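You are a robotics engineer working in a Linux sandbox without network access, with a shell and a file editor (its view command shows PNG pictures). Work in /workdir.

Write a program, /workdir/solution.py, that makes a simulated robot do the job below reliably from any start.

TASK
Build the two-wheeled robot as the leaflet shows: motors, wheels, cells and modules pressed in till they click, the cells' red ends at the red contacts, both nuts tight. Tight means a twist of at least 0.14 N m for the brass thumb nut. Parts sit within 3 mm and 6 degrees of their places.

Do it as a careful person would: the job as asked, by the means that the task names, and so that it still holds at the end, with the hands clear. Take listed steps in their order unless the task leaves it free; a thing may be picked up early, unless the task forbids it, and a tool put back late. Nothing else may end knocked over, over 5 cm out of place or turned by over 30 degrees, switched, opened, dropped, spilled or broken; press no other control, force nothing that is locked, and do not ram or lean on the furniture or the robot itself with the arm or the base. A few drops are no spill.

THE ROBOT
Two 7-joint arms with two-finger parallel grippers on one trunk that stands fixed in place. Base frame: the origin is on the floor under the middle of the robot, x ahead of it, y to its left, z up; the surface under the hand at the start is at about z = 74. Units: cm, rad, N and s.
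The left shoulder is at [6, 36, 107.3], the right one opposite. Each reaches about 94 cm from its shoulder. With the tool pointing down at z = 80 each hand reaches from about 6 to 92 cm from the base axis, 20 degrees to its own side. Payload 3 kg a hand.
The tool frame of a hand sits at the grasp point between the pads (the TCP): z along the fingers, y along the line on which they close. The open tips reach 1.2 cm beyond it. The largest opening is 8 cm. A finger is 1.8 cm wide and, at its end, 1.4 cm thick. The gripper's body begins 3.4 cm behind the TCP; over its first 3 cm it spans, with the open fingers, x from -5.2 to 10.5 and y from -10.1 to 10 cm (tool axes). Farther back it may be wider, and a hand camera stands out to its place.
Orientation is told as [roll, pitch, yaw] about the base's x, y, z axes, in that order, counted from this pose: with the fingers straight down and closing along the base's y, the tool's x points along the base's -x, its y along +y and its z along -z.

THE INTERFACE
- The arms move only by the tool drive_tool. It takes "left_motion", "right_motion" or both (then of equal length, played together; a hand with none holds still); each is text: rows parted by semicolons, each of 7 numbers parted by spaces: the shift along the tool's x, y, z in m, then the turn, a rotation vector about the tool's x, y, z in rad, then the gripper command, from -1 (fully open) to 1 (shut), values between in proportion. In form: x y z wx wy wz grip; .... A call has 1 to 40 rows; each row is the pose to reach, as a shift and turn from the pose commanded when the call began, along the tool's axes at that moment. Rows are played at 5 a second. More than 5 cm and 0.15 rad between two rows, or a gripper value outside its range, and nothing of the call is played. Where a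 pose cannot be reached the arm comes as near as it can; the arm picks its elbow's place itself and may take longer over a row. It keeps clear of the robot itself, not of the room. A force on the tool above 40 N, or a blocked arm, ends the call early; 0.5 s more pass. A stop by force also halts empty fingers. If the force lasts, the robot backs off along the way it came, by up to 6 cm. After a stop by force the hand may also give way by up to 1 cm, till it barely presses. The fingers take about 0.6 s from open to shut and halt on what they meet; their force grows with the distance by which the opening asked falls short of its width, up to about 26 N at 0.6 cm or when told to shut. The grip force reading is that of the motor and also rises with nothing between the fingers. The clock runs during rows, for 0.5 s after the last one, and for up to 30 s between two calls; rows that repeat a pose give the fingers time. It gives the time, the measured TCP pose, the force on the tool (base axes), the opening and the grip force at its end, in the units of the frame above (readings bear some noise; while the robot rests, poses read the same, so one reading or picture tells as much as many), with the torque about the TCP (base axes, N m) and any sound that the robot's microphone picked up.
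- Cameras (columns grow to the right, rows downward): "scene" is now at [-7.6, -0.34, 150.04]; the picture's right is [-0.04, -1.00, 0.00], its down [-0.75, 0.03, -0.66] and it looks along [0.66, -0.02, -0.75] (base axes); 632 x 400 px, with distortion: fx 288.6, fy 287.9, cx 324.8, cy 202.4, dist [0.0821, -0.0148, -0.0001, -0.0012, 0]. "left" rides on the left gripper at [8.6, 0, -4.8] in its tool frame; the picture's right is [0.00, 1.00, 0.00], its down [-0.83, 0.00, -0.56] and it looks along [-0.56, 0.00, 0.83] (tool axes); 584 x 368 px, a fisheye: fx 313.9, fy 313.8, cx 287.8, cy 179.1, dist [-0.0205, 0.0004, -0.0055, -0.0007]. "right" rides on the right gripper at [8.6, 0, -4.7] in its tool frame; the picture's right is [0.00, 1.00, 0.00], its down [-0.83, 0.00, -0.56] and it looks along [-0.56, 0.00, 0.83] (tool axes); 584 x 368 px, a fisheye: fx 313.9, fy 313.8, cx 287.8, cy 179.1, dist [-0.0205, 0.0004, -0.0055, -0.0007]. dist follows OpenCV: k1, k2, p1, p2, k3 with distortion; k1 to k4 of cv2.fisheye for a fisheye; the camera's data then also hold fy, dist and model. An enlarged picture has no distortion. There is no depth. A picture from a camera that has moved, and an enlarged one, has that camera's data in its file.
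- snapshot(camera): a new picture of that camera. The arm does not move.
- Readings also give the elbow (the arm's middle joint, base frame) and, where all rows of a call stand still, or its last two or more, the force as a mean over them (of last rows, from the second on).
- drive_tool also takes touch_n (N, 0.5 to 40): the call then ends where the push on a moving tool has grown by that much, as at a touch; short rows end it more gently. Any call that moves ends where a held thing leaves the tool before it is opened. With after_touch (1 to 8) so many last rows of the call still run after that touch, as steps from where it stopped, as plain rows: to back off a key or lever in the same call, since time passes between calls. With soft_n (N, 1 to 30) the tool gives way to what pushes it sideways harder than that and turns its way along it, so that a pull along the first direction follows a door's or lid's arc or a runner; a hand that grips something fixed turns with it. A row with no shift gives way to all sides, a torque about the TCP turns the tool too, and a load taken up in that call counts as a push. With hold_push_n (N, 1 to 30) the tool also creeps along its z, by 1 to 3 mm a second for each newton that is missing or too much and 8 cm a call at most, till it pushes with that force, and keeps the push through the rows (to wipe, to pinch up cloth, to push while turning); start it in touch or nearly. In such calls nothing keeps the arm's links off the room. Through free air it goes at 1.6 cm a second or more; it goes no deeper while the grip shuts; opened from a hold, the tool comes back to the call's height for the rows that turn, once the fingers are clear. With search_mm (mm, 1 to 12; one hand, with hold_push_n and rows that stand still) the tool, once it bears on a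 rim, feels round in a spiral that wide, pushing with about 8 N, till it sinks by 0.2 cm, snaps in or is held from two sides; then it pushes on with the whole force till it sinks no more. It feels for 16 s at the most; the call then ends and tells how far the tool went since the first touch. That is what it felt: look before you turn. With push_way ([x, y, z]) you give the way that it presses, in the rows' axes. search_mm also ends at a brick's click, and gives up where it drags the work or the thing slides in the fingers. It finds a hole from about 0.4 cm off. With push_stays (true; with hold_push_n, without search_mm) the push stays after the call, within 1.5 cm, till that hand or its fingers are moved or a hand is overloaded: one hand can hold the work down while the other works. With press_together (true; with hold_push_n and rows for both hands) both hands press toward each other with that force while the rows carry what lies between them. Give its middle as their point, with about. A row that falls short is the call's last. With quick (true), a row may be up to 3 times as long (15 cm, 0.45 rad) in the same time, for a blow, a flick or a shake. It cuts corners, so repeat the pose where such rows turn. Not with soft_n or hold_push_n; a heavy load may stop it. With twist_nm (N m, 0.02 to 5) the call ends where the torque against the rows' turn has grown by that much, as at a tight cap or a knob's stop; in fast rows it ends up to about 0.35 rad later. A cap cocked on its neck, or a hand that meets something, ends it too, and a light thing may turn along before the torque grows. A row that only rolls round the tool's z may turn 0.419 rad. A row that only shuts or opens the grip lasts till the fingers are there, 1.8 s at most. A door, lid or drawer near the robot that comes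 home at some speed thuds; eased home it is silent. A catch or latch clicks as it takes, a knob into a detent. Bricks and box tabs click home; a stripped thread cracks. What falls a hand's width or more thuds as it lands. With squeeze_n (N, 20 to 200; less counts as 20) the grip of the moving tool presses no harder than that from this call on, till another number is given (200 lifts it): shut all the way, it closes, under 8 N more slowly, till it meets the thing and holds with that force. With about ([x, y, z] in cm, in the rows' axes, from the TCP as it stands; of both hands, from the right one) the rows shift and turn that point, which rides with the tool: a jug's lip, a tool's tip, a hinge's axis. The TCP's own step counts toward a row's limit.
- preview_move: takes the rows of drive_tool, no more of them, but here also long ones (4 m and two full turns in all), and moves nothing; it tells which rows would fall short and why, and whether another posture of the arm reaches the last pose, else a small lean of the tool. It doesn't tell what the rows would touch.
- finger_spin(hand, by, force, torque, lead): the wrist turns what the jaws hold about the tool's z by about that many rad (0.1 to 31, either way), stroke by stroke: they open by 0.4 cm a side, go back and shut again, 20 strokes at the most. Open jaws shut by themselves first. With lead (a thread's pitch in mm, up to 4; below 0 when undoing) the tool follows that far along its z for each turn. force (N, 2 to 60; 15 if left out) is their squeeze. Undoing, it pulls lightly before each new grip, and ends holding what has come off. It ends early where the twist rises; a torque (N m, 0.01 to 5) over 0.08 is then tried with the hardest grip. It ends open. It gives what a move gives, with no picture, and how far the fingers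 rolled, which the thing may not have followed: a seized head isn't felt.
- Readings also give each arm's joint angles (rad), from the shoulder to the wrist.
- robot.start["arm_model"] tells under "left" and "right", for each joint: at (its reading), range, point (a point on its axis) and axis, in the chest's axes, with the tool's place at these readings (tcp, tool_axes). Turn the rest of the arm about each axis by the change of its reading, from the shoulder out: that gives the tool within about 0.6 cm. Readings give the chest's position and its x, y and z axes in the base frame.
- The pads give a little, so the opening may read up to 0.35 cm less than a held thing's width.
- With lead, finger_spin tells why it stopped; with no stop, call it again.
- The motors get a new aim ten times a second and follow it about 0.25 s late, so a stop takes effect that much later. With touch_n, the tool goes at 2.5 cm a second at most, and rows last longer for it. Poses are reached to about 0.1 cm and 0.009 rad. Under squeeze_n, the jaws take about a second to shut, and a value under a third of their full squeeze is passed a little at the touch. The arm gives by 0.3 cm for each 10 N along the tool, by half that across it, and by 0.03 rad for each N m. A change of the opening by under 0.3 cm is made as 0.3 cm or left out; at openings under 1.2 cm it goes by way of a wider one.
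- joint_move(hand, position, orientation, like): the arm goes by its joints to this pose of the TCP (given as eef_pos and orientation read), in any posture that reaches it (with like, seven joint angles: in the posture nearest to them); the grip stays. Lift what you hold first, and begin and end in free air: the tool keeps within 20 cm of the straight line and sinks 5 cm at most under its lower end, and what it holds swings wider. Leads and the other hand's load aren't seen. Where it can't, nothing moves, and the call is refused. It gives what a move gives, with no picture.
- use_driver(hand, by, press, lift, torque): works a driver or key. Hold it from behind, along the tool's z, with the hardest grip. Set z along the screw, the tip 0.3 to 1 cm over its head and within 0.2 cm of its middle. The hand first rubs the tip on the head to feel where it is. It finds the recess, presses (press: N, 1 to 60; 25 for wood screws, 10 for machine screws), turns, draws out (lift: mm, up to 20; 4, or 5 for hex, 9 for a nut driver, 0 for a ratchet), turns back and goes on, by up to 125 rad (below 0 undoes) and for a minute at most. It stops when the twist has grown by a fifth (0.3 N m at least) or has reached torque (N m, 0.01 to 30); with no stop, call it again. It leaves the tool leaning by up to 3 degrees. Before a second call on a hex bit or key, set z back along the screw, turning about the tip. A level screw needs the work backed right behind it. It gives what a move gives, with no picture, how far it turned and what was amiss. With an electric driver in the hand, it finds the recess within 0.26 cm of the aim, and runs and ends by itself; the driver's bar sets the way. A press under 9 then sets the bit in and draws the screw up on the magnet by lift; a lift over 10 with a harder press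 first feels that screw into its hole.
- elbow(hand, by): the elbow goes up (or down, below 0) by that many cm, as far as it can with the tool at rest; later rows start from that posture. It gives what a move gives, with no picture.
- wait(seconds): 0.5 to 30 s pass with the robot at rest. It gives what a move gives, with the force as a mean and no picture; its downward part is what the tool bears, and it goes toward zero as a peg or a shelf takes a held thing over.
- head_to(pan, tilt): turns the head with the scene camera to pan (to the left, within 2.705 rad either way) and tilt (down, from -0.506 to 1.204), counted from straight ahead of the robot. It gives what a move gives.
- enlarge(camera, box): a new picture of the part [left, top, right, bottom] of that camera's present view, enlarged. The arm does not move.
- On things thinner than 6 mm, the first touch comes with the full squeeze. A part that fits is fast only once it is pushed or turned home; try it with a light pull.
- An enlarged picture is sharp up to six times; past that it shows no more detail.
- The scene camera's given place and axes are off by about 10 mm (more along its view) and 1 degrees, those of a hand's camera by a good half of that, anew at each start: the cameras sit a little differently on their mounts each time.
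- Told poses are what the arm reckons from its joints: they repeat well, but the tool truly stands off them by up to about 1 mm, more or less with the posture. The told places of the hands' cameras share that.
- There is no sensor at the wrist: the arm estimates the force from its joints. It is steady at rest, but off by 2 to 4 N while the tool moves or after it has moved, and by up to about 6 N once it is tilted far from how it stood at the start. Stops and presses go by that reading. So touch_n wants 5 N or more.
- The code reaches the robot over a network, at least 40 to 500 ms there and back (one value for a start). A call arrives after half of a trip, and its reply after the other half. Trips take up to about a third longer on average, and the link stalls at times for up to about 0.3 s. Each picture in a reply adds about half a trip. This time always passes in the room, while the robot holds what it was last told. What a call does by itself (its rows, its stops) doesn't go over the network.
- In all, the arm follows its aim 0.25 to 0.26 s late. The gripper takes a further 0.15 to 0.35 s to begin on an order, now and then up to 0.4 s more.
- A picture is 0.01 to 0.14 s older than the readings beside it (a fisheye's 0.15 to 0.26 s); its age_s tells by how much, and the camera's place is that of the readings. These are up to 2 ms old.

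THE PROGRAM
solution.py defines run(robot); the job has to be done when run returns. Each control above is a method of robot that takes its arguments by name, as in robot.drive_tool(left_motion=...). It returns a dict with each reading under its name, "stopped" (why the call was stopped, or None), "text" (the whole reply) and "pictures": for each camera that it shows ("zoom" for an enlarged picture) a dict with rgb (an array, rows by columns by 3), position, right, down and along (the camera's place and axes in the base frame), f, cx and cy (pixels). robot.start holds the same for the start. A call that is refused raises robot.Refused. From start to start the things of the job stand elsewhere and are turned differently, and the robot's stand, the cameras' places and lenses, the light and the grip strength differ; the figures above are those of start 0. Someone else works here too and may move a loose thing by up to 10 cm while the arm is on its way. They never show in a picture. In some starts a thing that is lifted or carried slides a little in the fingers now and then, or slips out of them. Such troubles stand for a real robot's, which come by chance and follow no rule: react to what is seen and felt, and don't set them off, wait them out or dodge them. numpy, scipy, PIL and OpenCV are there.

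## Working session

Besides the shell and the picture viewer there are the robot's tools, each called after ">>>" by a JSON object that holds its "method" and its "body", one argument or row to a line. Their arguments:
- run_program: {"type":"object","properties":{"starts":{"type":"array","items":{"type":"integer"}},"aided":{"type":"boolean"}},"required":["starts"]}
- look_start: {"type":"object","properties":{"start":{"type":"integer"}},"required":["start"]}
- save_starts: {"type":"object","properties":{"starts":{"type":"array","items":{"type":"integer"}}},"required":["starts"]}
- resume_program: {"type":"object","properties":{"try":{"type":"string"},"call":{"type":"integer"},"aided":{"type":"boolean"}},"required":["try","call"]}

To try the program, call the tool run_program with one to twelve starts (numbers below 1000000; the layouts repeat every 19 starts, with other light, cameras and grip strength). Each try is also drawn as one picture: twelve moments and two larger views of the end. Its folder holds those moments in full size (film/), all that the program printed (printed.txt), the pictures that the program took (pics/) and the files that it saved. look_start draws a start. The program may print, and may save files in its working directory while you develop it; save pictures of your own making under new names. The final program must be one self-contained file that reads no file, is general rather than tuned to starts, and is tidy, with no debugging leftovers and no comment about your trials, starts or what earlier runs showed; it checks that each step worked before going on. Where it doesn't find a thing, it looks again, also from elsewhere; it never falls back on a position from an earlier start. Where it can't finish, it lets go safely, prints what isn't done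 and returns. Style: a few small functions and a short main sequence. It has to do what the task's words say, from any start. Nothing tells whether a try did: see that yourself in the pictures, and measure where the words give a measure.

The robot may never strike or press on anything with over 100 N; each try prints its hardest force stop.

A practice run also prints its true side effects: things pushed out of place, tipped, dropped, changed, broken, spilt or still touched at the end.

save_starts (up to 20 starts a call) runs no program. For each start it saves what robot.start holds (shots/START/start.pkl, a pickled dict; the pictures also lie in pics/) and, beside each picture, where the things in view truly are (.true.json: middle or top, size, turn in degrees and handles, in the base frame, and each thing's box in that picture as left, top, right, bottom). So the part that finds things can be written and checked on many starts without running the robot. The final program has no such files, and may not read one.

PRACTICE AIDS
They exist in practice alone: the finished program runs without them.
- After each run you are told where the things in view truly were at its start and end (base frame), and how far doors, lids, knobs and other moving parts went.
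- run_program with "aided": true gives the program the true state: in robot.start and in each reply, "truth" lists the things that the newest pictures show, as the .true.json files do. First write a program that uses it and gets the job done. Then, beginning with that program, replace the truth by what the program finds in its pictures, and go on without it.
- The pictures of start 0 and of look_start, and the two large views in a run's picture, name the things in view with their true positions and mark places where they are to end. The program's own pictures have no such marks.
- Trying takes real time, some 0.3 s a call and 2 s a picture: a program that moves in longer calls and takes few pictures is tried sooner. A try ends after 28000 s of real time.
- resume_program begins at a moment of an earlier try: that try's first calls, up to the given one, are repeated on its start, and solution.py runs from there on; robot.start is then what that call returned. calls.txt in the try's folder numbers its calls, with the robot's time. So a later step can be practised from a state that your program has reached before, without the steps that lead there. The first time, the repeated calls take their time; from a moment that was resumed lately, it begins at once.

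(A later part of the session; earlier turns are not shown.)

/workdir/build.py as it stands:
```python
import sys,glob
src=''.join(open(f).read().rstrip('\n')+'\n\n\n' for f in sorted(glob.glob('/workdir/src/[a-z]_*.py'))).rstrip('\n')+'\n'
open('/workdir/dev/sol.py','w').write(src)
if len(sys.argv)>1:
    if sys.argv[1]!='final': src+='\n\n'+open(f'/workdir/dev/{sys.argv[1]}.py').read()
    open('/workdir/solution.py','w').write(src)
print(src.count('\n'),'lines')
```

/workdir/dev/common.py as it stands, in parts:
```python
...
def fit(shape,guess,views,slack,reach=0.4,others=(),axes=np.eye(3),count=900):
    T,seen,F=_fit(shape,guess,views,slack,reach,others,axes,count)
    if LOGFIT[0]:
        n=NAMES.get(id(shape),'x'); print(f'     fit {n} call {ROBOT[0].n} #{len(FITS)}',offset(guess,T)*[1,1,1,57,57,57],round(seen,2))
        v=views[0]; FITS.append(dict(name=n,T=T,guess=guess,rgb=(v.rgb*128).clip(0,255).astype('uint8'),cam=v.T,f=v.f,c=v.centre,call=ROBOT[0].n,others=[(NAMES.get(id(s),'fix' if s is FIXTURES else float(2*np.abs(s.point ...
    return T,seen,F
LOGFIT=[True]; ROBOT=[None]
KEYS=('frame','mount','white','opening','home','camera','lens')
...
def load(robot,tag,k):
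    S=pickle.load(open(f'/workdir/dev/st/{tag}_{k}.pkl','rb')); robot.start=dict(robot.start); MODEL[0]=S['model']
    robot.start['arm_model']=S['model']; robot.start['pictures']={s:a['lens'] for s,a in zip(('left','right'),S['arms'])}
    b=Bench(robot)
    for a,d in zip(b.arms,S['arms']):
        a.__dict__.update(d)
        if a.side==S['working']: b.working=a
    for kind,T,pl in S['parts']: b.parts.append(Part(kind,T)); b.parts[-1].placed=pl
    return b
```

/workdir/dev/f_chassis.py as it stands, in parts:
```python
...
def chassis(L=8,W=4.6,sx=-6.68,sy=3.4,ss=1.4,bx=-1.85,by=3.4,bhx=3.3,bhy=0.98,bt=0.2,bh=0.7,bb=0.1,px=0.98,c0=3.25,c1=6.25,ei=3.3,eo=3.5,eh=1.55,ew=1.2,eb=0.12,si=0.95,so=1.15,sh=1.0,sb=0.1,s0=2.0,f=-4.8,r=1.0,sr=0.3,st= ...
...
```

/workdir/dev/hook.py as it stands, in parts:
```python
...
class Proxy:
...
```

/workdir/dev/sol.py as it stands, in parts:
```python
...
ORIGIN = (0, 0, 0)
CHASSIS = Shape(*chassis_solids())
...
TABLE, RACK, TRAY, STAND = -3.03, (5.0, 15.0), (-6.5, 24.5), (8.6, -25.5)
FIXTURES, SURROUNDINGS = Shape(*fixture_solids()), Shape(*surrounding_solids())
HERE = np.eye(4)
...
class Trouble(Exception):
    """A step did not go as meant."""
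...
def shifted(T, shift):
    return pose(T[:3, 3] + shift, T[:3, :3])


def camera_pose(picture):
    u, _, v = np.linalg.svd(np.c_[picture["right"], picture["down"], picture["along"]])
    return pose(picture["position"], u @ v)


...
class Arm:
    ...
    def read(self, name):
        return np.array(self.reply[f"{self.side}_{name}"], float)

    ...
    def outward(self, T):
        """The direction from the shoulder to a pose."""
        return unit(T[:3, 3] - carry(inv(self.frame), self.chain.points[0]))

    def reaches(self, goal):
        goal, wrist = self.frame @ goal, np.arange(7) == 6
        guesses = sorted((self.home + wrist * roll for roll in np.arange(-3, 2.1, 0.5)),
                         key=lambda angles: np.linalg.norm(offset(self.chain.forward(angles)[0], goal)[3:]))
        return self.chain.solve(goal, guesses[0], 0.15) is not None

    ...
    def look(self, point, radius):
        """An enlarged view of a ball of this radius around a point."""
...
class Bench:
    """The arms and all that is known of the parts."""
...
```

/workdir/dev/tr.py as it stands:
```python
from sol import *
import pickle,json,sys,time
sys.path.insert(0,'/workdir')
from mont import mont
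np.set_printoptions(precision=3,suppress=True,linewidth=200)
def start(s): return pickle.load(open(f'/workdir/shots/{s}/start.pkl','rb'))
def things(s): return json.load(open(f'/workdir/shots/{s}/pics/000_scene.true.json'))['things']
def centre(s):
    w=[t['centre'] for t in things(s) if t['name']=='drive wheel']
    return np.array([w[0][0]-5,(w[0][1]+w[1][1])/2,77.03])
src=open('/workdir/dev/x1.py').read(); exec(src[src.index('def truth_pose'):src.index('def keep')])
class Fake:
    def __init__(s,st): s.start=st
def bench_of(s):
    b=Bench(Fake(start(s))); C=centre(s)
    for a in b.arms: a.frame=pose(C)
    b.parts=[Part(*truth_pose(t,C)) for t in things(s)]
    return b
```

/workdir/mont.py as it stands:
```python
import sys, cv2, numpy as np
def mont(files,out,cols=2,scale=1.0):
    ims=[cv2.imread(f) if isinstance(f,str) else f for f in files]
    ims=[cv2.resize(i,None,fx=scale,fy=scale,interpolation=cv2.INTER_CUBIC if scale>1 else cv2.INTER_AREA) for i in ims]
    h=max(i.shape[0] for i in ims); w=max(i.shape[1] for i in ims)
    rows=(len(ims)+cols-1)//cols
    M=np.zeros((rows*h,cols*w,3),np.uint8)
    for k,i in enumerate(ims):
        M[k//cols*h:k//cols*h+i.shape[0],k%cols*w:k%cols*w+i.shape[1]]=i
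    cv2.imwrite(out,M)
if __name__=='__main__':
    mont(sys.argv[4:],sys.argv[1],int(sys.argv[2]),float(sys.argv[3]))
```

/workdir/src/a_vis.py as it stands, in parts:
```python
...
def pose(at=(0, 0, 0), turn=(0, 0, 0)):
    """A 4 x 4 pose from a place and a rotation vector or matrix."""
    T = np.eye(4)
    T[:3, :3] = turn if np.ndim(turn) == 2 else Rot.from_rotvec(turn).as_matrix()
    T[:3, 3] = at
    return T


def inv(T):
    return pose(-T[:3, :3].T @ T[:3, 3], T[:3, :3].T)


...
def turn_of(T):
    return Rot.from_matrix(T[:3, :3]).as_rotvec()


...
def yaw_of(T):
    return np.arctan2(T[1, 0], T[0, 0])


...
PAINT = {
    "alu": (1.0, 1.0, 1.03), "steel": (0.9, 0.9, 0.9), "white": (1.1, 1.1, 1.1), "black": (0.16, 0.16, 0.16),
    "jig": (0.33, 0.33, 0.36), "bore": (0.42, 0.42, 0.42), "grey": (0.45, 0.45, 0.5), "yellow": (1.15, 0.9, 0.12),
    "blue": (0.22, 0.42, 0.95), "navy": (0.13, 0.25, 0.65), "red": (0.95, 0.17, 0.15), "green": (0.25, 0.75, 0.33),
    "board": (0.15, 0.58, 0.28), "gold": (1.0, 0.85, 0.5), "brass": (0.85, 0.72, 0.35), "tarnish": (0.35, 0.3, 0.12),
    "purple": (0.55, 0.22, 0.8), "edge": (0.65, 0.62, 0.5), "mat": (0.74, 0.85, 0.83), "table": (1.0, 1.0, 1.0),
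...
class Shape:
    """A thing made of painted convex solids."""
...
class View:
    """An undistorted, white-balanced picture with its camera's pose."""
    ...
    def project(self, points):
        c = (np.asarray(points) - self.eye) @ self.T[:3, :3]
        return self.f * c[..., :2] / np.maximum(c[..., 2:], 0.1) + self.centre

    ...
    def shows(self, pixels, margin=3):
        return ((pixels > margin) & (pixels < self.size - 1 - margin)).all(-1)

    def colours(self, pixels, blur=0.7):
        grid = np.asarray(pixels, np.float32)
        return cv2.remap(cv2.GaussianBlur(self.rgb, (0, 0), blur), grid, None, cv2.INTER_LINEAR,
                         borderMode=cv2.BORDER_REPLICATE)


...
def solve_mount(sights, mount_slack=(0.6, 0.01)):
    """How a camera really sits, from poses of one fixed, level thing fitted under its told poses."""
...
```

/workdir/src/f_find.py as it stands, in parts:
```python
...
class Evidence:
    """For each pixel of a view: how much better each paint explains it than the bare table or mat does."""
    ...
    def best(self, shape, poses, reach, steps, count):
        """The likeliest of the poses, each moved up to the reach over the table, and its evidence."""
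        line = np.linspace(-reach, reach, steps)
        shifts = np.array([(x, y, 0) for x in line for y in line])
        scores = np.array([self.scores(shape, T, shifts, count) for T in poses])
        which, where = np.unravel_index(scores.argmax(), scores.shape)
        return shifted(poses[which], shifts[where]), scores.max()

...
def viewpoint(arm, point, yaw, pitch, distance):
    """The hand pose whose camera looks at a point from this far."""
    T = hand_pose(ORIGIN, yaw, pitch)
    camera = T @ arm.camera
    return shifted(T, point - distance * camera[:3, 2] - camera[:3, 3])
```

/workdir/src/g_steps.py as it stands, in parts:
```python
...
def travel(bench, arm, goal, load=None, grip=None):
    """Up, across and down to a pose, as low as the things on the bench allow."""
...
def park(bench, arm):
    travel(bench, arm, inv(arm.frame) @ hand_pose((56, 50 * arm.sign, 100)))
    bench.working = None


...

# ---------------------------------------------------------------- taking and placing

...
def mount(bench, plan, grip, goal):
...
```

View /workdir/start0/pics/000_scene.png

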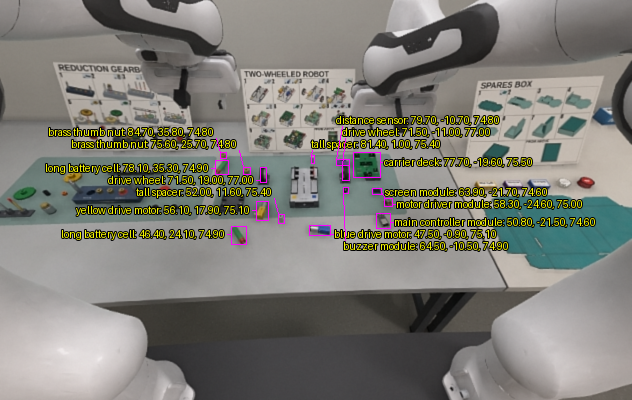

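```bash
cd /workdir; sed -n 1,60p dev/x1.py; cat runs/013_start0/printed.txt | tail -40 | cut -c1-260; python - <<'E'
import sys; sys.path.insert(0,'dev')
from tr import *
for s in range(19):
    C=centre(s); print(s,C[:2],len(things(s)),' '.join(f"{t['name'].split()[-1][:3]}({t['centre'][0]-C[0]:.0f},{t['centre'][1]-C[1]:.0f})" for t in things(s) if 'wheel' not in t['name']))
E
```

```text
sys_path = __import__('sys').path; sys_path.insert(0,'/workdir/dev'); sys_path.insert(0,'/workdir')
from hook import *
from mont import mont
PICS=[]
def truth_pose(t,C):
    n=t['name']; yaw=np.radians(t['yaw']+90); c=np.array(t['centre'])-C
    key={'yellow drive motor':'yellow motor','blue drive motor':'blue motor','drive wheel':'wheel','long battery cell':'cell','tall spacer':'spacer','carrier deck':'deck','brass thumb nut':'nut','screen module':'screen','motor driver module':'driver','buzzer module':'buzzer','distance sensor':'sensor','main controller module':'controller'}[n]
    if key=='wheel': return key,pose(c,(0,0,0 if c[1]<0 else np.pi))
    if key=='cell': return key,pose(c,(0,0,yaw))
    if key=='deck': return key,pose(c-(0,0,0.22),(0,0,yaw))
    if key=='sensor': return key,pose((c[0],c[1],TABLE+0.68),(0,0,yaw))@pose(turn=(0,-np.pi/2,0))@pose((0,0,-1.45))
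    return key,pose((c[0],c[1],TABLE),(0,0,yaw))
def overlay(v,things,others=(),size=584,gam=0.7):
    img=(255*np.clip(v.rgb/1.35,0,1)**gam).astype('uint8')[:,:,::-1].copy()
    for k,(sh,T) in enumerate(things):
        m=outline(v,sh,T,list(others)+things[:k]+things[k+1:],1200)
        if len(m['places'])==0: continue
        f=find_edges(v,T,m,5); _,w,_=edge_terms(v,T,m,f,1.0)
        for p,ww in zip(v.project(carry(T,m['places'])),w):
            cv2.circle(img,(int(p[0]*16),int(p[1]*16)),12,(0,255,0) if ww>0.45 else (255,0,255),-1,cv2.LINE_AA,4)
    return img
def keep(name,v,things,others=()):
    PICS.append((name,v,[T for _,T in things])); cv2.imwrite(f'o{len(PICS):02d}_{name}.png',overlay(v,things,others))
def viewpoint(arm,point,yaw,pitch,distance):
    T=hand_pose((0,0,0),yaw,pitch); cam=T@arm.camera
    return shifted(T,np.asarray(point)-cam[:3,2]*distance-cam[:3,3])
def calibrate(arm):
    sights=[]; T=HERE
    for yaw,pitch in [(0,0.1),(-arm.sign*0.9,-0.2),(-arm.sign*1.8,0),(arm.sign*0.9,-0.1)]:
        arm.go(viewpoint(arm,(0,0,0),yaw,pitch,25),rest=1)
        v=arm.look((0,0,0),11)
        g=np.array([(x,y,TABLE) for x in np.linspace(-11,12,24) for y in (-10,-8.5,-7,7,8.5,10)]); px=v.project(g); px=px[v.shows(px)]
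        v.rgb*=arm.white.astype('float32'); arm.white=np.median(v.colours(px[None])[0],0)/PAINT['mat']; v.rgb/=arm.white.astype('float32')
        T,seen,F=fit(CHASSIS,HERE,[v],(1,1,1,.02,.02,.02),reach=1.0); T,seen,F=fit(CHASSIS,T,[v],(1,1,1,.02,.02,.02),reach=0.2)
        print('cal',T[:3,3],round(seen,2),arm.white); sights.append((v.T,inv(v.T)@T,F))
    M,T,r=solve_mount(sights); arm.mount=M; arm.frame=arm.frame@T; print('mount',M[:3,3],np.degrees(turn_of(M)),'frame',arm.frame[:3,3],np.degrees(yaw_of(arm.frame)),r)
def park(arm):
    P=inv(arm.frame)@hand_pose((38,45*arm.sign,108)); arm.go(shifted(arm.pose,(0,0,max(0,14-arm.pose[2,3]))),P)
def fingers(arm): return Shape(*finger_solids(float(arm.read('grip_width')))),arm.pose
def show(tag,arm,goal): print(tag,'miss',offset(goal,arm.pose)*[1,1,1,57,57,57],'F',arm.read('wrist_force'),'Tq',arm.read('ft_torque'),'w',arm.read('grip_width'),arm.read('gripper_force'))
def pick(arm,name,T,G,width,placed,gap=0.6):
    sh=SHAPES[name]; arm.opening=min(8,width+2*gap)
    top=lambda P: pose((P[0,3],P[1,3],10),P[:3,:3])
    arm.go(top(arm.pose),top(T@G),shifted(T@G,(0,0,5.5)),rest=1)
    v=arm.look(carry(T,sh.middle),sh.radius+1.5); oth=[(FIXTURES,HERE),fingers(arm)]
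    sl=(0.5,0.5,0.05,.003,.003,0.1) if name!='deck' else (0.5,0.5,0.3,.1,.1,0.1)
    T1,seen,_=fit(sh,T,[v],sl,reach=0.5,others=oth); print(name,'found',offset(T,T1)*[1,1,1,57,57,57],round(seen,2)); keep(name+'_pick',v,[(sh,T1)],oth)
    P=T1@G
    arm.move(shifted(P,(0,0,2)),2); arm.move(P,1.0,touch_n=8); arm.settle(P); show('at grasp',arm,P)
    grip=inv(T1)@arm.pose
    arm.grip(0); show('gripped',arm,P)
    arm.move(shifted(P,(0,0,3)),1.0); show('lifted',arm,shifted(P,(0,0,3)))
    return grip
def align(arm,name,goal,grip,back,placed,target=(CHASSIS,HERE),z=10):
    sh=SHAPES[name]; top=lambda P: pose((P[0,3],P[1,3],z),P[:3,:3]); hover=shifted(goal,back)
    arm.go(top(arm.pose),top(hover@grip),shifted(hover@grip,(0,0,2))); fix=HERE
    for k in range(3):
        arm.settle(fix@hover@grip); show('hover',arm,fix@hover@grip)
        H=arm.pose@inv(grip); v=arm.look(carry(H,sh.middle)-np.array(back)/2,max(sh.radius+1,4.5)); F=fingers(arm)
        H1,seen,Fm=fit(sh,H,[v],(0.1,0.1,0.1,.02,.03,.02),reach=0.25,others=[F,target]+placed,axes=arm.pose[:3,:3])
     fit deck call 367 #34 [-0.044 -0.076  0.069 -0.041  0.081 -0.859] 0.57
   [372 t=893.2]  {'touch_n': 8} pos [61.09, 0.82, 82.37] F [-1.1, 2.0, 1.3] w 1.69 | touch8 | 
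   [373 t=896.1]  {'touch_n': 22} pos [61.05, 0.77, 82.25] F [-0.5, 2.1, 1.9] w 1.69 | touch12 | heard: snap
buzzer short 0.056699740031904255 [-0.009  0.037  0.063 -0.005  0.005  0.003] clicks 1
     fit buzzer call 376 #35 [-0.102 -0.043 -0.051 -0.004 -0.011 -0.024] 0.61
     fit buzzer call 376 #36 [-0.104 -0.045 -0.061 -0.396  0.021 -0.494] 0.63
     fit deck call 376 #37 [-0.093 -0.114 -0.066 -0.08   0.15  -0.79 ] 0.59
check buzzer [ 0.035  0.023  0.001  0.076 -0.161  0.766] 0.61
SAVED before step 14 at call 376 t=899
plan sensor right 12.2 False 4.5 0.6
     fit sensor call 378 #38 [ 0.146 -0.031 -0.035 -0.037 -0.064 -0.31 ] 0.64
   [387 t=922.8]  {'touch_n': 6} pos [45.51, -0.65, 76.78] F [-2.3, 0.0, 4.8] w 4.42 |  | 
plan sensor right 0.3 True 4.5 0.6
     fit sensor call 391 #39 [ 0.09   0.107 -0.067  0.201  0.009  0.068] 0.56
     fit sensor call 402 #40 [ 0.087  0.054 -0.037 -0.04   0.012  0.04 ] 0.44
     fit sensor call 402 #41 [-0.015  0.04  -0.075 -0.373  4.619 -0.215] 0.45
     fit deck call 402 #42 [-0.09  -0.028  0.034  0.119 -0.027 -0.78 ] 0.56
   [407 t=950.3]  {'touch_n': 8} pos [59.57, 4.06, 83.49] F [0.5, 3.0, 3.7] w 4.42 | touch8 | 
   [408 t=953.6]  {'touch_n': 22} pos [59.54, 3.99, 83.32] F [0.6, 3.1, 2.4] w 4.42 | touch14 | heard: snap
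sensor short 0.06477860197806073 [-0.028  0.04   0.105 -0.005  0.008 -0.001] clicks 1
     fit sensor call 411 #43 [-0.062  0.043 -0.017  0.064 -0.018 -0.225] 0.52
     fit sensor call 411 #44 [-0.051  0.04  -0.003 -0.077 -0.647 -0.641] 0.53
     fit deck call 411 #45 [-0.106 -0.026  0.015  0.033 -0.023 -0.773] 0.58
check sensor [ 0.044 -0.004 -0.03   0.031  0.005  0.548] 0.52
SAVED before step 15 at call 411 t=956
plan controller right 1.2 True 5.6 0.6
     fit controller call 413 #46 [ 0.105 -0.148 -0.039 -0.03   0.024  0.111] 0.75
     fit controller call 423 #47 [ 0.057  0.066  0.03   0.115 -0.003 -0.166] 0.58
     fit controller call 423 #48 [ 0.111  0.08  -0.002  0.577 -0.324  0.236] 0.59
     fit deck call 423 #49 [-0.1   -0.03   0.027  0.114 -0.028 -0.719] 0.48
     fit controller call 428 #50 [-0.015  0.048 -0.022  0.045 -0.026 -0.049] 0.56
     fit controller call 428 #51 [ 0.031  0.06  -0.047  0.436 -0.387  0.389] 0.57
     fit deck call 428 #52 [-0.099 -0.025  0.005  0.103 -0.038 -0.688] 0.47
   [430 t=986.4]  {'touch_n': 8} pos [64.48, 3.99, 81.74] F [-2.7, 3.2, 1.8] w 5.51 | touch8 | 
   [431 t=989.3]  {'touch_n': 22} pos [64.39, 3.91, 81.56] F [0.3, 1.9, 2.5] w 5.51 | touch12 | heard: snap
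controller short 0.19356016702794232 [ 0.043  0.035 -0.014 -0.002  0.009  0.008] clicks 1
     fit controller call 434 #53 [-0.081 -0.083 -0.051  0.12   0.019 -0.295] 0.54
     fit controller call 434 #54 [-0.093 -0.085 -0.046  0.103  0.326 -0.555] 0.55
     fit deck call 434 #55 [-0.097 -0.093 -0.08   0.05   0.025 -0.743] 0.49
check controller [ 0.017  0.01   0.029  0.071 -0.006  0.448] 0.54
0 [66.5  4. ] 16 spa(15,-3) spa(-14,8) dec(11,-24) mot(-10,14) mot(-19,-5) cel(-20,20) cel(12,31) nut(9,22) nut(18,32) mod(-2,-14) mod(-16,-26) mod(-8,-29) mod(-3,-26) sen(13,-15)
1 [61.5 -1. ] 16 spa(-19,24) spa(15,1) dec(9,-26) mot(-12,13) mot(-21,-6) cel(-22,13) cel(-4,24) nut(12,10) nut(0,27) mod(16,-4) mod(-1,-40) mod(-10,-31) mod(-14,-8) sen(-3,16)
2 [66.5 -1. ] 16 spa(-23,26) spa(12,5) dec(9,-24) mot(-12,13) mot(-7,-13) cel(-28,14) cel(2,24) nut(-3,11) nut(21,26) mod(13,-1) mod(-22,-29) mod(-11,-28) mod(-13,-18) sen(-17,-0)
3 [66.5 -6. ] 16 spa(1,22) spa(-14,36) dec(9,-26) mot(-19,1) mot(1,-9) cel(-6,15) cel(7,23) nut(16,15) nut(17,30) mod(14,-2) mod(-21,-27) mod(-13,-22) mod(11,-8) sen(-6,-10)
4 [61.5 -1. ] 16 spa(-13,20) spa(17,27) dec(6,-24) mot(-3,13) mot(-17,-3) cel(-17,30) cel(-8,34) nut(5,21) nut(-0,30) mod(17,-7) mod(-21,-12) mod(-12,-16) mod(-10,-22) sen(-25,-27)
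5 [61.5 -1. ] 16 spa(17,-12) spa(-4,8) dec(9,-24) mot(-24,6) mot(-5,-14) cel(-21,31) cel(-15,6) nut(17,18) nut(18,32) mod(15,-6) mod(-23,-18) mod(-16,-28) mod(-10,-22) sen(-20,-4)
6 [66.5  9. ] 16 spa(10,37) spa(14,35) dec(9,-27) mot(-12,11) mot(-17,-4) cel(-9,24) cel(7,22) nut(14,8) nut(12,30) mod(12,-10) mod(-17,-24) mod(-2,-38) mod(-6,-27) sen(13,-4)
7 [61.5 -1. ] 16 spa(14,7) spa(18,6) dec(9,-25) mot(-17,4) mot(-7,-10) cel(-9,24) cel(8,33) nut(11,19) nut(23,28) mod(7,-9) mod(-10,-19) mod(-3,-28) mod(-12,-11) sen(-8,-30)
8 [66.5  4. ] 16 spa(17,18) spa(-19,24) dec(9,-26) mot(-10,16) mot(-5,-11) cel(-21,11) cel(-1,9) nut(7,24) nut(21,27) mod(15,-2) mod(-20,-34) mod(2,-35) mod(-4,-19) sen(-3,15)
9 [71.5 -6. ] 16 spa(8,30) spa(1,20) dec(8,-26) mot(-6,14) mot(-5,-12) cel(-27,13) cel(-4,24) nut(8,8) nut(7,21) mod(11,-10) mod(-5,-22) mod(4,-34) mod(-12,-22) sen(-19,-29)
10 [61.5 -6. ] 16 spa(18,21) spa(-8,16) dec(11,-24) mot(-18,-1) mot(-3,-8) cel(-9,24) cel(-4,24) nut(-0,30) nut(9,30) mod(20,-10) mod(-22,-16) mod(-2,-30) mod(-2,-20) sen(-19,-8)
11 [61.5 -1. ] 16 spa(15,30) spa(-19,10) dec(9,-26) mot(-9,12) mot(-14,0) cel(-22,19) cel(-16,34) nut(21,26) nut(7,30) mod(4,7) mod(-11,-26) mod(-10,-14) mod(-2,-16) sen(-31,-24)
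12 [66.5 -6. ] 16 spa(-15,20) spa(5,9) dec(8,-28) mot(-18,-2) mot(-13,-18) cel(-20,27) cel(-2,16) nut(16,15) nut(8,21) mod(17,-2) mod(-25,-30) mod(-4,-29) mod(7,-8) sen(-6,-11)
13 [66.5 -1. ] 16 spa(5,21) spa(6,10) dec(8,-26) mot(-12,9) mot(-3,-11) cel(-9,24) cel(5,25) nut(12,18) nut(16,26) mod(11,-8) mod(-19,-30) mod(-8,-18) mod(-12,-11) sen(-19,-12)
14 [66.5  4. ] 16 spa(-19,0) spa(-28,23) dec(6,-25) mot(-15,12) mot(-15,-12) cel(-25,18) cel(12,11) nut(14,4) nut(2,21) mod(16,-4) mod(-9,-31) mod(-0,-33) mod(-15,-19) sen(18,-34)
15 [ 66.5 -11. ] 16 spa(-15,-10) spa(12,-3) dec(8,-26) mot(-15,11) mot(-18,-15) cel(-21,26) cel(-3,16) nut(8,9) nut(7,28) mod(14,-9) mod(-18,-23) mod(-16,-38) mod(-6,-15) sen(-9,-8)
16 [66.5 -1. ] 16 spa(12,-15) spa(-13,6) dec(10,-30) mot(-21,7) mot(-16,-9) cel(-15,24) cel(-8,16) nut(15,18) nut(8,9) mod(15,-6) mod(-19,-22) mod(-2,-31) mod(-4,-18) sen(-7,-10)
17 [61.5  9. ] 16 spa(-16,14) spa(15,32) dec(10,-25) mot(-4,12) mot(-8,-11) cel(-9,24) cel(-5,33) nut(17,15) nut(11,22) mod(10,-8) mod(-23,-21) mod(-6,-27) mod(-14,-20) sen(-14,5)
18 [61.5  9. ] 16 spa(5,9) spa(10,22) dec(10,-30) mot(-9,11) mot(-8,-16) cel(-19,14) cel(-4,24) nut(14,13) nut(4,33) mod(4,-9) mod(-7,-42) mod(-15,-19) mod(-3,-25) sen(20,-22)
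```

```bash
cd /workdir; python - <<'E'
s=open('src/g_steps.py').read()
i=s.index('# ---------------------------------------------------------------- taking and placing')
open('src/f_move.py','w').write(s[:i].rstrip()+'\n')
open('src/i_steps.py','w').write(s[i:])
import os
os.remove('src/g_steps.py'); os.rename('src/f_find.py','src/g_find.py')
E
cat > src/h_survey.py <<'E'
# ---------------------------------------------------------------- getting to know the bench

TABLE_HEIGHT = 74.0
WORKPLACE = Shape(*CHASSIS.solids, *FIXTURES.solids)


def patch(xs, ys):
    return np.stack(np.meshgrid(xs, ys, [TABLE]), -1).reshape(-1, 3)


def colour_of(view, points):
    pixels = view.project(points)
    return np.median(view.colours(pixels[view.shows(pixels)][None])[0], 0)


def locate_chassis(bench):
    """Roughly where the chassis stands, from the head's camera; both arms take that as their frame."""
    for pan in (0.0, 0.3, -0.3):
        bench.robot.head_to(pan=pan, tilt=0.85)
        picture = bench.robot.enlarge(camera="scene", box=[166, 105, 466, 295])["pictures"]["zoom"]
        ahead = np.array(picture["along"])
        frame = pose(picture["position"] + ahead * (TABLE_HEIGHT - TABLE - picture["position"][2]) / ahead[2])
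        view = View(picture, inv(frame) @ camera_pose(picture), 1.0)
        view.rgb /= colour_of(view, patch(np.arange(-25, -10), np.arange(-30, 30)))
        T, score = Evidence(view, []).best(WORKPLACE, [pose(turn=(0, 0, yaw)) for yaw in (-0.15, 0, 0.15)], 25, 51, 70)
        print("chassis", (frame @ T)[:3, 3], yaw_of(T), score)
        if score > 100:
            for arm in bench.arms:
                arm.frame = frame @ T
            return
    raise Trouble("the chassis was not found")


def look_from(bench, arm, point, radius, yaw, pitch, distance):
    """A view of a point from about this direction, or None if the arm cannot get there."""
    for less in (0, 0.15, 0.3, 0.5):
        T = viewpoint(arm, point, yaw, pitch - less, distance)
        if arm.reaches(shifted(T, 2 * arm.outward(T))):
            arm.opening = 8
            travel(bench, arm, T)
            return arm.look(point, radius)
    return None


def calibrate(bench, arm):
    """Learn from five views of the chassis how the camera sits, its colour cast and where this arm has the chassis."""
    beside = patch(np.arange(-11, 13), (-10, -8.5, -7, 7, 8.5, 10))
    view = look_from(bench, arm, ORIGIN, 16, 0, 0, 32)
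    KEEP(arm, view, 'first')
    tone = colour_of(view, beside) / PAINT["mat"]
    view.rgb, arm.white = view.rgb / tone.astype(np.float32), arm.white * tone
    T, score = Evidence(view, []).best(WORKPLACE, [pose(turn=(0, 0, yaw)) for yaw in np.linspace(-0.15, 0.15, 7)], 6, 25, 120)
    T, seen, _ = fit(CHASSIS, T, [view], (1, 1, 1, 0.02, 0.02, 0.05), 1.0)
    print("first", T[:3, 3], score, seen)
    arm.frame = arm.frame @ pose((*T[:2, 3], 0), (0, 0, yaw_of(T)))
    sights, tones = [], []
    for yaw, pitch, distance in ((0.9, -0.3, 24), (0, -0.45, 26), (0, 0.4, 20), (-0.9, 0.3, 21), (-1.7, -0.15, 24)):
        view = look_from(bench, arm, ORIGIN, 11, arm.sign * yaw, pitch, distance)
        if view:
            KEEP(arm, view, 'cal')
            T = fit(CHASSIS, HERE, [view], (1, 1, 1, 0.02, 0.02, 0.02), 1.0)[0]
            T, seen, firmness = fit(CHASSIS, T, [view], (1, 1, 1, 0.02, 0.02, 0.02), 0.2)
            print("cal", T[:3, 3], round(seen, 2), colour_of(view, beside) / PAINT["mat"])
            if seen > 0.3:
                sights.append((view.T, inv(view.T) @ T, firmness))
                tones.append(colour_of(view, beside) / PAINT["mat"])
    if len(sights) < 3:
        raise Trouble(f"the {arm.side} camera does not show the chassis")
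    arm.mount, T, miss = solve_mount(sights)
    arm.frame, arm.white = arm.frame @ T, arm.white * np.median(tones, 0)
    print("mount", arm.mount[:3, 3], np.degrees(turn_of(arm.mount)), arm.frame[:3, 3], np.degrees(yaw_of(arm.frame)), miss, arm.white)
E
cat > dev/x5.py <<'E'
exec(open('/workdir/dev/common.py').read())
LOGFIT[0]=False
VIEWS=[]
def KEEP(arm,v,tag):
    VIEWS.append(dict(tag=tag,side=arm.side,rgb=np.round(v.rgb*arm.white).astype('uint8'),T=v.T,f=v.f,c=v.centre,white=arm.white.copy(),hand=arm.pose,width=float(arm.read('grip_width')),frame=arm.frame.copy(),truth=ROBOT[0].last.get('truth')))
def run(robot):
    robot=ROBOT[0]=Proxy(robot); bench=Bench(robot)
    try:
        for a in bench.arms: a.frame=pose((66,0,77.03))
        for a in bench.arms: park(bench,a)
        locate_chassis(bench)
        for a in bench.arms:
            calibrate(bench,a)
            for x,y in ((7,11),(7,33),(-20,33),(-20,11)):
                v=look_from(bench,a,(x,y*a.sign,TABLE),16,0,0.2,34)
                if v: KEEP(a,v,'tile')
                else: print('no view',x,y)
        print('time',robot.time,'calls',robot.n)
    finally:
        pickle.dump(dict(views=VIEWS,arms=[{n:getattr(a,n) for n in KEYS} for a in bench.arms]),open('views.pkl','wb'))
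E
sed -i 's/; exec(_s\[_s.index(.def viewpoint.):_s.index(.def calibrate.)\])//' dev/common.py; head -3 dev/common.py; python build.py x5
```

```text
sys_path = __import__('sys').path; sys_path.insert(0,'/workdir/dev'); sys_path.insert(0,'/workdir')
from hook import *
_s=open('/workdir/dev/x1.py').read(); exec(_s[_s.index('def truth_pose'):_s.index('def keep')])
1181 lines
```

>>> {"method": "run_program", "body": {
  "starts": [1,2,3,6],
  "aided": true
}}

```text
start 1: the program ran to its end; ended at 79 s after 45 calls; force stops 0; side effects: none; picture: runs/015_start1/film.png
truly, at the start (base frame, cm): tall spacer middle [42.9, 23.2, 75.4], turned 43.0 degrees; tall spacer middle [76.2, 0.3, 75.4], turned -68.0 degrees; carrier deck middle [70.5, -26.8, 75.7], turned -84.0 degrees; yellow drive motor middle [49.3, 12.1, 75.1], turned 50.0 degrees; drive wheel middle [66.5, 14.0, 77.0], turned 90.0 degrees; blue drive motor middle [40.3, -7.0, 75.1], turned 69.0 degrees; drive wheel middle [66.5, -16.0, 77.0], turned 90.0 degrees; long battery cell middle [39.9, 11.9, 74.9], turned 2.0 degrees; long battery cell middle [57.3, 23.5, 75.2], turned -90.0 degrees; brass thumb nut middle [73.5, 8.8, 74.8], turned -177.0 degrees; brass thumb nut middle [61.6, 26.1, 74.8], turned -156.0 degrees; buzzer module middle [77.9, -4.5, 74.9], turned -45.0 degrees; main controller module middle [60.3, -41.3, 74.6], turned 28.0 degrees; motor driver module middle [51.5, -32.4, 75.0], turned -118.0 degrees; screen module middle [47.4, -8.7, 74.6], turned 104.0 degrees; distance sensor middle [58.7, 15.0, 74.8], turned -29.0 degrees
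truly, at the end (base frame, cm): tall spacer middle [42.9, 23.2, 75.4], turned 43.0 degrees; tall spacer middle [76.2, 0.3, 75.4], turned -68.0 degrees; carrier deck middle [70.5, -26.8, 75.7], turned -84.0 degrees; yellow drive motor middle [49.3, 12.1, 75.1], turned 50.0 degrees; drive wheel middle [66.5, 14.0, 77.0], turned 90.0 degrees; blue drive motor middle [40.3, -7.0, 75.1], turned 69.0 degrees; drive wheel middle [66.5, -16.0, 77.0], turned 90.0 degrees; long battery cell middle [39.9, 11.9, 74.9], turned 2.0 degrees; long battery cell middle [57.3, 23.5, 75.2], turned -90.0 degrees; brass thumb nut middle [73.5, 8.8, 74.8], turned -177.0 degrees; brass thumb nut middle [61.6, 26.1, 74.8], turned -156.0 degrees; buzzer module middle [77.9, -4.5, 74.9], turned -45.0 degrees; main controller module middle [60.3, -41.3, 74.6], turned 28.0 degrees; motor driver module middle [51.5, -32.4, 75.0], turned -118.0 degrees; screen module middle [47.4, -8.7, 74.6], turned 104.0 degrees; distance sensor middle [58.7, 15.0, 74.8], turned -29.0 degrees
   [3 t=6.5] head_to {'pan': 0.0, 'tilt': 0.85} pos [55.98, -49.98, 100.03] F [-0.7, 1.4, -0.3] w 8.0 |  | 
chassis [63.556  0.912 77.03 ] 0.0 155.68269117864375
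first [-1.8   -2.281  1.112] 108.44682300762139 0.8011812474349261
cal [-0.122  0.231  1.139] 0.8 [1.069 1.067 1.068]
cal [-0.449  0.077  1.165] 0.76 [1.101 1.094 1.117]
cal [0.235 0.089 0.844] 0.78 [0.956 0.953 0.957]
cal [-0.276 -0.24   0.945] 0.79 [0.904 0.907 0.906]
cal [-0.738  0.192  1.046] 0.79 [0.958 0.921 0.922]
mount [ 0.197 -0.545  0.526] [0.599 0.257 0.052] [61.359 -0.992 77.215] -0.08161127533703263 0.5490138158992971 [143.568 145.241 132.83 ]
first [-2.378 -2.209 -0.439] 114.11180485862351 0.799387456453948
cal [ 0.029  0.217 -0.574] 0.8 [0.911 0.882 0.873]
cal [ 0.23   0.009 -0.517] 0.76 [0.925 0.935 0.937]
cal [-0.164  0.074 -0.263] 0.77 [0.851 0.861 0.851]
cal [ 0.238 -0.162 -0.315] 0.77 [0.847 0.858 0.847]
cal [ 0.604  0.124 -0.494] 0.8 [0.813 0.824 0.816]
mount [ 0.107  0.528 -0.207] [ 0.068  0.388 -0.197] [61.481 -0.99  77.04 ] 0.009703210415258012 0.44381108355763815 [160.948 159.819 147.752]
time 78.4 calls 45

start 2: the program ran to its end; ended at 81 s after 45 calls; force stops 0; side effects: none; picture: runs/015_start2/film.png
truly, at the start (base frame, cm): tall spacer middle [43.5, 25.3, 75.4], turned -129.0 degrees; tall spacer middle [78.9, 4.3, 75.4], turned 114.0 degrees; carrier deck middle [75.5, -25.1, 75.7], turned -95.0 degrees; yellow drive motor middle [54.3, 12.1, 75.1], turned 75.0 degrees; drive wheel middle [71.5, 14.0, 77.0], turned 90.0 degrees; blue drive motor middle [59.5, -14.4, 75.1], turned -163.0 degrees; drive wheel middle [71.5, -16.0, 77.0], turned 90.0 degrees; long battery cell middle [38.9, 12.5, 74.9], turned 116.0 degrees; long battery cell middle [68.0, 22.6, 74.9], turned 129.0 degrees; brass thumb nut middle [63.5, 10.4, 74.8], turned 22.0 degrees; brass thumb nut middle [87.9, 25.4, 74.8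], turned -64.0 degrees; buzzer module middle [79.2, -2.0, 74.9], turned 39.0 degrees; main controller module middle [44.3, -30.4, 74.6], turned 150.0 degrees; motor driver module middle [55.9, -29.5, 75.0], turned 179.0 degrees; screen module middle [53.5, -18.7, 74.6], turned -44.0 degrees; distance sensor middle [49.5, -1.2, 74.8], turned 154.0 degrees
truly, at the end (base frame, cm): tall spacer middle [43.5, 25.3, 75.4], turned -129.0 degrees; tall spacer middle [78.9, 4.3, 75.4], turned 114.0 degrees; carrier deck middle [75.5, -25.1, 75.7], turned -95.0 degrees; yellow drive motor middle [54.3, 12.1, 75.1], turned 75.0 degrees; drive wheel middle [71.5, 14.0, 77.0], turned 90.0 degrees; blue drive motor middle [59.5, -14.4, 75.1], turned -163.0 degrees; drive wheel middle [71.5, -16.0, 77.0], turned 90.0 degrees; long battery cell middle [38.9, 12.5, 74.9], turned 116.0 degrees; long battery cell middle [68.0, 22.6, 74.9], turned 129.0 degrees; brass thumb nut middle [63.5, 10.4, 74.8], turned 22.0 degrees; brass thumb nut middle [87.9, 25.4, 74.8], turned -64.0 degrees; buzzer module middle [79.2, -2.0, 74.9], turned 39.0 degrees; main controller module middle [44.3, -30.4, 74.6], turned 150.0 degrees; motor driver module middle [55.9, -29.5, 75.0], turned 179.0 degrees; screen module middle [53.5, -18.7, 74.6], turned -44.0 degrees; distance sensor middle [49.5, -1.2, 74.8], turned 154.0 degrees
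   [3 t=6.6] head_to {'pan': 0.0, 'tilt': 0.85} pos [56.03, -50.04, 100.06] F [0.6, 1.1, -0.6] w 8.01 |  | 
chassis [65.667 -1.873 77.03 ] 0.0 108.9791159209604
first [ 0.742 -0.318 -0.239] 93.29892928495681 0.7860263659755192
cal [ 0.933  0.582 -0.17 ] 0.78 [0.905 0.897 0.89 ]
cal [ 0.068  0.061 -0.142] 0.75 [1.042 1.043 1.041]
cal [-0.106  0.166 -0.165] 0.75 [0.813 0.827 0.823]
cal [-0.929  0.654 -0.158] 0.78 [0.744 0.758 0.753]
cal [-0.783 -2.944 -3.658] 0.24 [0.799 0.761 0.752]
mount [ 0.847  0.137 -0.232] [-0.133  0.681 -0.089] [66.412 -0.951 77.155] -0.11120381570748689 0.4315725352333869 [188.119 196.514 195.803]
first [ 1.502  1.016 -1.369] 35.56419717843561 0.7843098024324321
cal [ 0.11  -0.84  -1.057] 0.78 [1.039 1.022 1.019]
cal [ 0.478  0.018 -0.863] 0.74 [1.017 1.019 1.019]
cal [-0.363  0.09  -1.374] 0.74 [0.877 0.887 0.883]
cal [-0.695  0.174 -1.436] 0.77 [0.844 0.855 0.854]
cal [-1.012  0.667 -1.176] 0.78 [0.981 0.978 0.972]
mount [-0.355  0.058 -1.467] [-0.315  0.341  0.108] [66.476 -1.012 77.067] -0.009324547879813778 0.5178616951561126 [188.554 192.46  188.163]
time 80.6 calls 45

start 3: the program ran to its end; ended at 94 s after 45 calls; force stops 0; side effects: none; picture: runs/015_start3/film.png
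truly, at the start (base frame, cm): tall spacer middle [67.9, 16.1, 75.4], turned 94.0 degrees; tall spacer middle [52.9, 30.0, 75.4], turned -72.0 degrees; carrier deck middle [75.7, -31.5, 75.7], turned -85.0 degrees; yellow drive motor middle [47.1, -5.0, 75.1], turned 110.0 degrees; drive wheel middle [71.5, 9.0, 77.0], turned 90.0 degrees; blue drive motor middle [67.8, -15.3, 75.1], turned -100.0 degrees; drive wheel middle [71.5, -21.0, 77.0], turned 90.0 degrees; long battery cell middle [60.4, 8.8, 74.9], turned -177.0 degrees; long battery cell middle [73.9, 16.9, 74.9], turned -167.0 degrees; brass thumb nut middle [82.4, 9.1, 74.8], turned -71.0 degrees; brass thumb nut middle [83.4, 24.0, 74.8], turned -65.0 degrees; buzzer module middle [80.8, -8.0, 74.9], turned 65.0 degrees; main controller module middle [45.9, -32.7, 74.6], turned 118.0 degrees; motor driver module middle [53.7, -27.7, 75.0], turned -105.0 degrees; screen module middle [77.8, -13.9, 74.6], turned -172.0 degrees; distance sensor middle [60.0, -15.7, 74.8], turned 112.0 degrees
truly, at the end (base frame, cm): tall spacer middle [67.9, 16.1, 75.4], turned 94.0 degrees; tall spacer middle [52.9, 30.0, 75.4], turned -72.0 degrees; carrier deck middle [75.7, -31.5, 75.7], turned -85.0 degrees; yellow drive motor middle [47.1, -5.0, 75.1], turned 110.0 degrees; drive wheel middle [71.5, 9.0, 77.0], turned 90.0 degrees; blue drive motor middle [67.8, -15.3, 75.1], turned -100.0 degrees; drive wheel middle [71.5, -21.0, 77.0], turned 90.0 degrees; long battery cell middle [60.4, 8.8, 74.9], turned -177.0 degrees; long battery cell middle [73.9, 16.9, 74.9], turned -167.0 degrees; brass thumb nut middle [82.4, 9.1, 74.8], turned -71.0 degrees; brass thumb nut middle [83.4, 24.0, 74.8], turned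 -65.0 degrees; buzzer module middle [80.8, -8.0, 74.9], turned 65.0 degrees; main controller module middle [45.9, -32.7, 74.6], turned 118.0 degrees; motor driver module middle [53.7, -27.7, 75.0], turned -105.0 degrees; screen module middle [77.8, -13.9, 74.6], turned -172.0 degrees; distance sensor middle [60.0, -15.7, 74.8], turned 112.0 degrees
   [3 t=7.2] head_to {'pan': 0.0, 'tilt': 0.85} pos [55.99, -50.04, 100.0] F [-0.1, 0.4, -0.4] w 8.02 |  | 
chassis [68.676 -7.098 77.03 ] 0.0 132.58841281969094
first [-2.946  1.272 -0.026] 51.091410011270966 0.7950172199232369
cal [ 0.093 -0.384 -0.111] 0.79 [1.031 0.996 0.998]
cal [ 0.163 -0.01  -0.216] 0.74 [1.172 1.17  1.144]
cal [0.067 0.016 0.157] 0.76 [0.928 0.934 0.927]
cal [0.422 0.325 0.083] 0.79 [0.894 0.9   0.922]
cal [ 0.847  0.208 -0.042] 0.78 [0.887 0.85  0.832]
mount [-0.285  0.34   0.147] [-0.366  0.116  0.175] [66.275 -6.048 77.203] -0.05168695591659355 0.3118701785111993 [158.192 162.536 166.138]
first [-2.848  0.928  0.24 ] 49.45765312129875 0.803506169716401
cal [0.146 0.513 0.103] 0.8 [0.864 0.829 0.84 ]
cal [-0.012 -0.019  0.02 ] 0.76 [0.99  0.992 0.984]
cal [0.228 0.013 0.509] 0.76 [0.833 0.827 0.844]
cal [ 0.42  -0.317  0.481] 0.78 [0.8   0.802 0.803]
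cal [ 0.811 -0.502  0.213] 0.8 [0.874 0.866 0.867]
mount [0.1   0.177 0.548] [-0.357  0.019 -0.3  ] [66.453 -6.071 77.065] 0.01692744192724987 0.31801893810755927 [172.907 163.519 167.989]
time 93.6 calls 45

start 6: the program ran to its end; ended at 75 s after 45 calls; force stops 0; side effects: none; picture: runs/015_start6/film.png
truly, at the start (base frame, cm): tall spacer middle [76.2, 46.1, 75.4], turned -45.0 degrees; tall spacer middle [81.0, 43.6, 75.4], turned -41.0 degrees; carrier deck middle [75.3, -18.0, 75.7], turned -76.0 degrees; yellow drive motor middle [55.0, 20.1, 75.1], turned -148.0 degrees; drive wheel middle [71.5, 24.0, 77.0], turned 90.0 degrees; blue drive motor middle [49.9, 4.9, 75.1], turned -35.0 degrees; drive wheel middle [71.5, -6.0, 77.0], turned 90.0 degrees; long battery cell middle [57.7, 33.5, 75.2], turned -90.0 degrees; long battery cell middle [73.7, 30.8, 74.9], turned -135.0 degrees; brass thumb nut middle [80.8, 16.6, 74.8], turned -3.0 degrees; brass thumb nut middle [78.8, 38.8, 74.8], turned 156.0 degrees; buzzer module middle [78.7, -0.8, 74.9], turned 18.0 degrees; main controller module middle [49.5, -15.0, 74.6], turned -40.0 degrees; motor driver module middle [64.8, -28.5, 75.0], turned 65.0 degrees; screen module middle [60.8, -17.7, 74.6], turned -38.0 degrees; distance sensor middle [79.2, 4.6, 74.8], turned 29.0 degrees
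truly, at the end (base frame, cm): tall spacer middle [76.2, 46.1, 75.4], turned -45.0 degrees; tall spacer middle [81.0, 43.6, 75.4], turned -41.0 degrees; carrier deck middle [75.3, -18.0, 75.7], turned -76.0 degrees; yellow drive motor middle [55.0, 20.1, 75.1], turned -148.0 degrees; drive wheel middle [71.5, 24.0, 77.0], turned 90.0 degrees; blue drive motor middle [49.9, 4.9, 75.1], turned -35.0 degrees; drive wheel middle [71.5, -6.0, 77.0], turned 90.0 degrees; long battery cell middle [57.7, 33.5, 75.2], turned -90.0 degrees; long battery cell middle [73.7, 30.8, 74.9], turned -135.0 degrees; brass thumb nut middle [80.8, 16.6, 74.8], turned -3.0 degrees; brass thumb nut middle [78.8, 38.8, 74.8], turned 156.0 degrees; buzzer module middle [78.7, -0.8, 74.9], turned 18.0 degrees; main controller module middle [49.5, -15.0, 74.6], turned -40.0 degrees; motor driver module middle [64.8, -28.5, 75.0], turned 65.0 degrees; screen module middle [60.8, -17.7, 74.6], turned -38.0 degrees; distance sensor middle [79.2, 4.6, 74.8], turned 29.0 degrees
   [3 t=6.8] head_to {'pan': 0.0, 'tilt': 0.85} pos [55.94, -50.02, 100.01] F [-1.7, 0.6, 1.6] w 8.02 |  | 
chassis [66.787  7.029 77.03 ] 0.0 114.76915836356777
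first [-0.934  2.188  0.872] 110.25838058340747 0.7906508087084719
cal [-0.027 -0.638  0.693] 0.77 [1.148 1.118 1.14 ]
cal [-0.353 -0.015  0.587] 0.73 [1.226 1.217 1.242]
cal [0.326 0.014 1.156] 0.76 [0.896 0.904 0.904]
cal [0.408 0.272 1.092] 0.78 [0.933 0.942 0.942]
cal [0.696 0.587 0.835] 0.8 [0.88  0.854 0.864]
mount [-0.188  0.04   1.012] [0.016 0.269 0.242] [66.391  9.137 77.157] 0.06495881654916429 0.5378901300430997 [141.161 140.346 127.06 ]
first [-0.108  1.867 -0.991] 100.00938575680524 0.7947555856602612
cal [-0.119 -0.472 -0.852] 0.8 [1.076 1.041 1.061]
cal [ 0.349 -0.028 -0.658] 0.75 [1.147 1.143 1.157]
cal [ 0.006  0.028 -0.869] 0.78 [0.97  0.976 0.972]
cal [-0.097  0.299 -0.931] 0.78 [0.94  0.941 0.938]
cal [-0.298  0.729 -0.738] 0.79 [0.937 0.931 0.935]
mount [ 0.088 -0.165 -0.94 ] [-0.68   0.181  0.032] [66.285  9.056 76.995] -0.052186979187779425 0.881828493969829 [153.187 153.247 139.521]
time 75.1 calls 45
```

```bash
cd /workdir; ls runs
```

```text
001_start0
003_start0
004_start0
005_start0
006_start0
007_start0
008_start0
009_start0
010_start0
011_start0
012_start0
013_start0
014_start0
015_start1
015_start2
015_start3
015_start6
```

```bash
cd /workdir; cat > dev/sv.py <<'E'
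from tr import *
import glob
def capture(run,s): return pickle.load(open(f'/workdir/runs/{int(run):03d}_start{s}/views.pkl','rb'))
def view_from(d): return View(d|dict(cx=d['c'][0],cy=d['c'][1]),d['T'],d['white'])
def img_of(v,gam=0.8): return (255*np.clip(v.rgb/1.35,0,1)**gam).astype('uint8')[:,:,::-1].copy()
E
cd dev; python - <<'E'
from sv import *
ims=[]
for s in (2,):
    c=capture(15,s); ims+=[img_of(view_from(d)) for d in c['views'] if d['tag']=='tile']
mont(ims,'/workdir/v/a.png',4,0.75)
E
```

```text
(no output)
```

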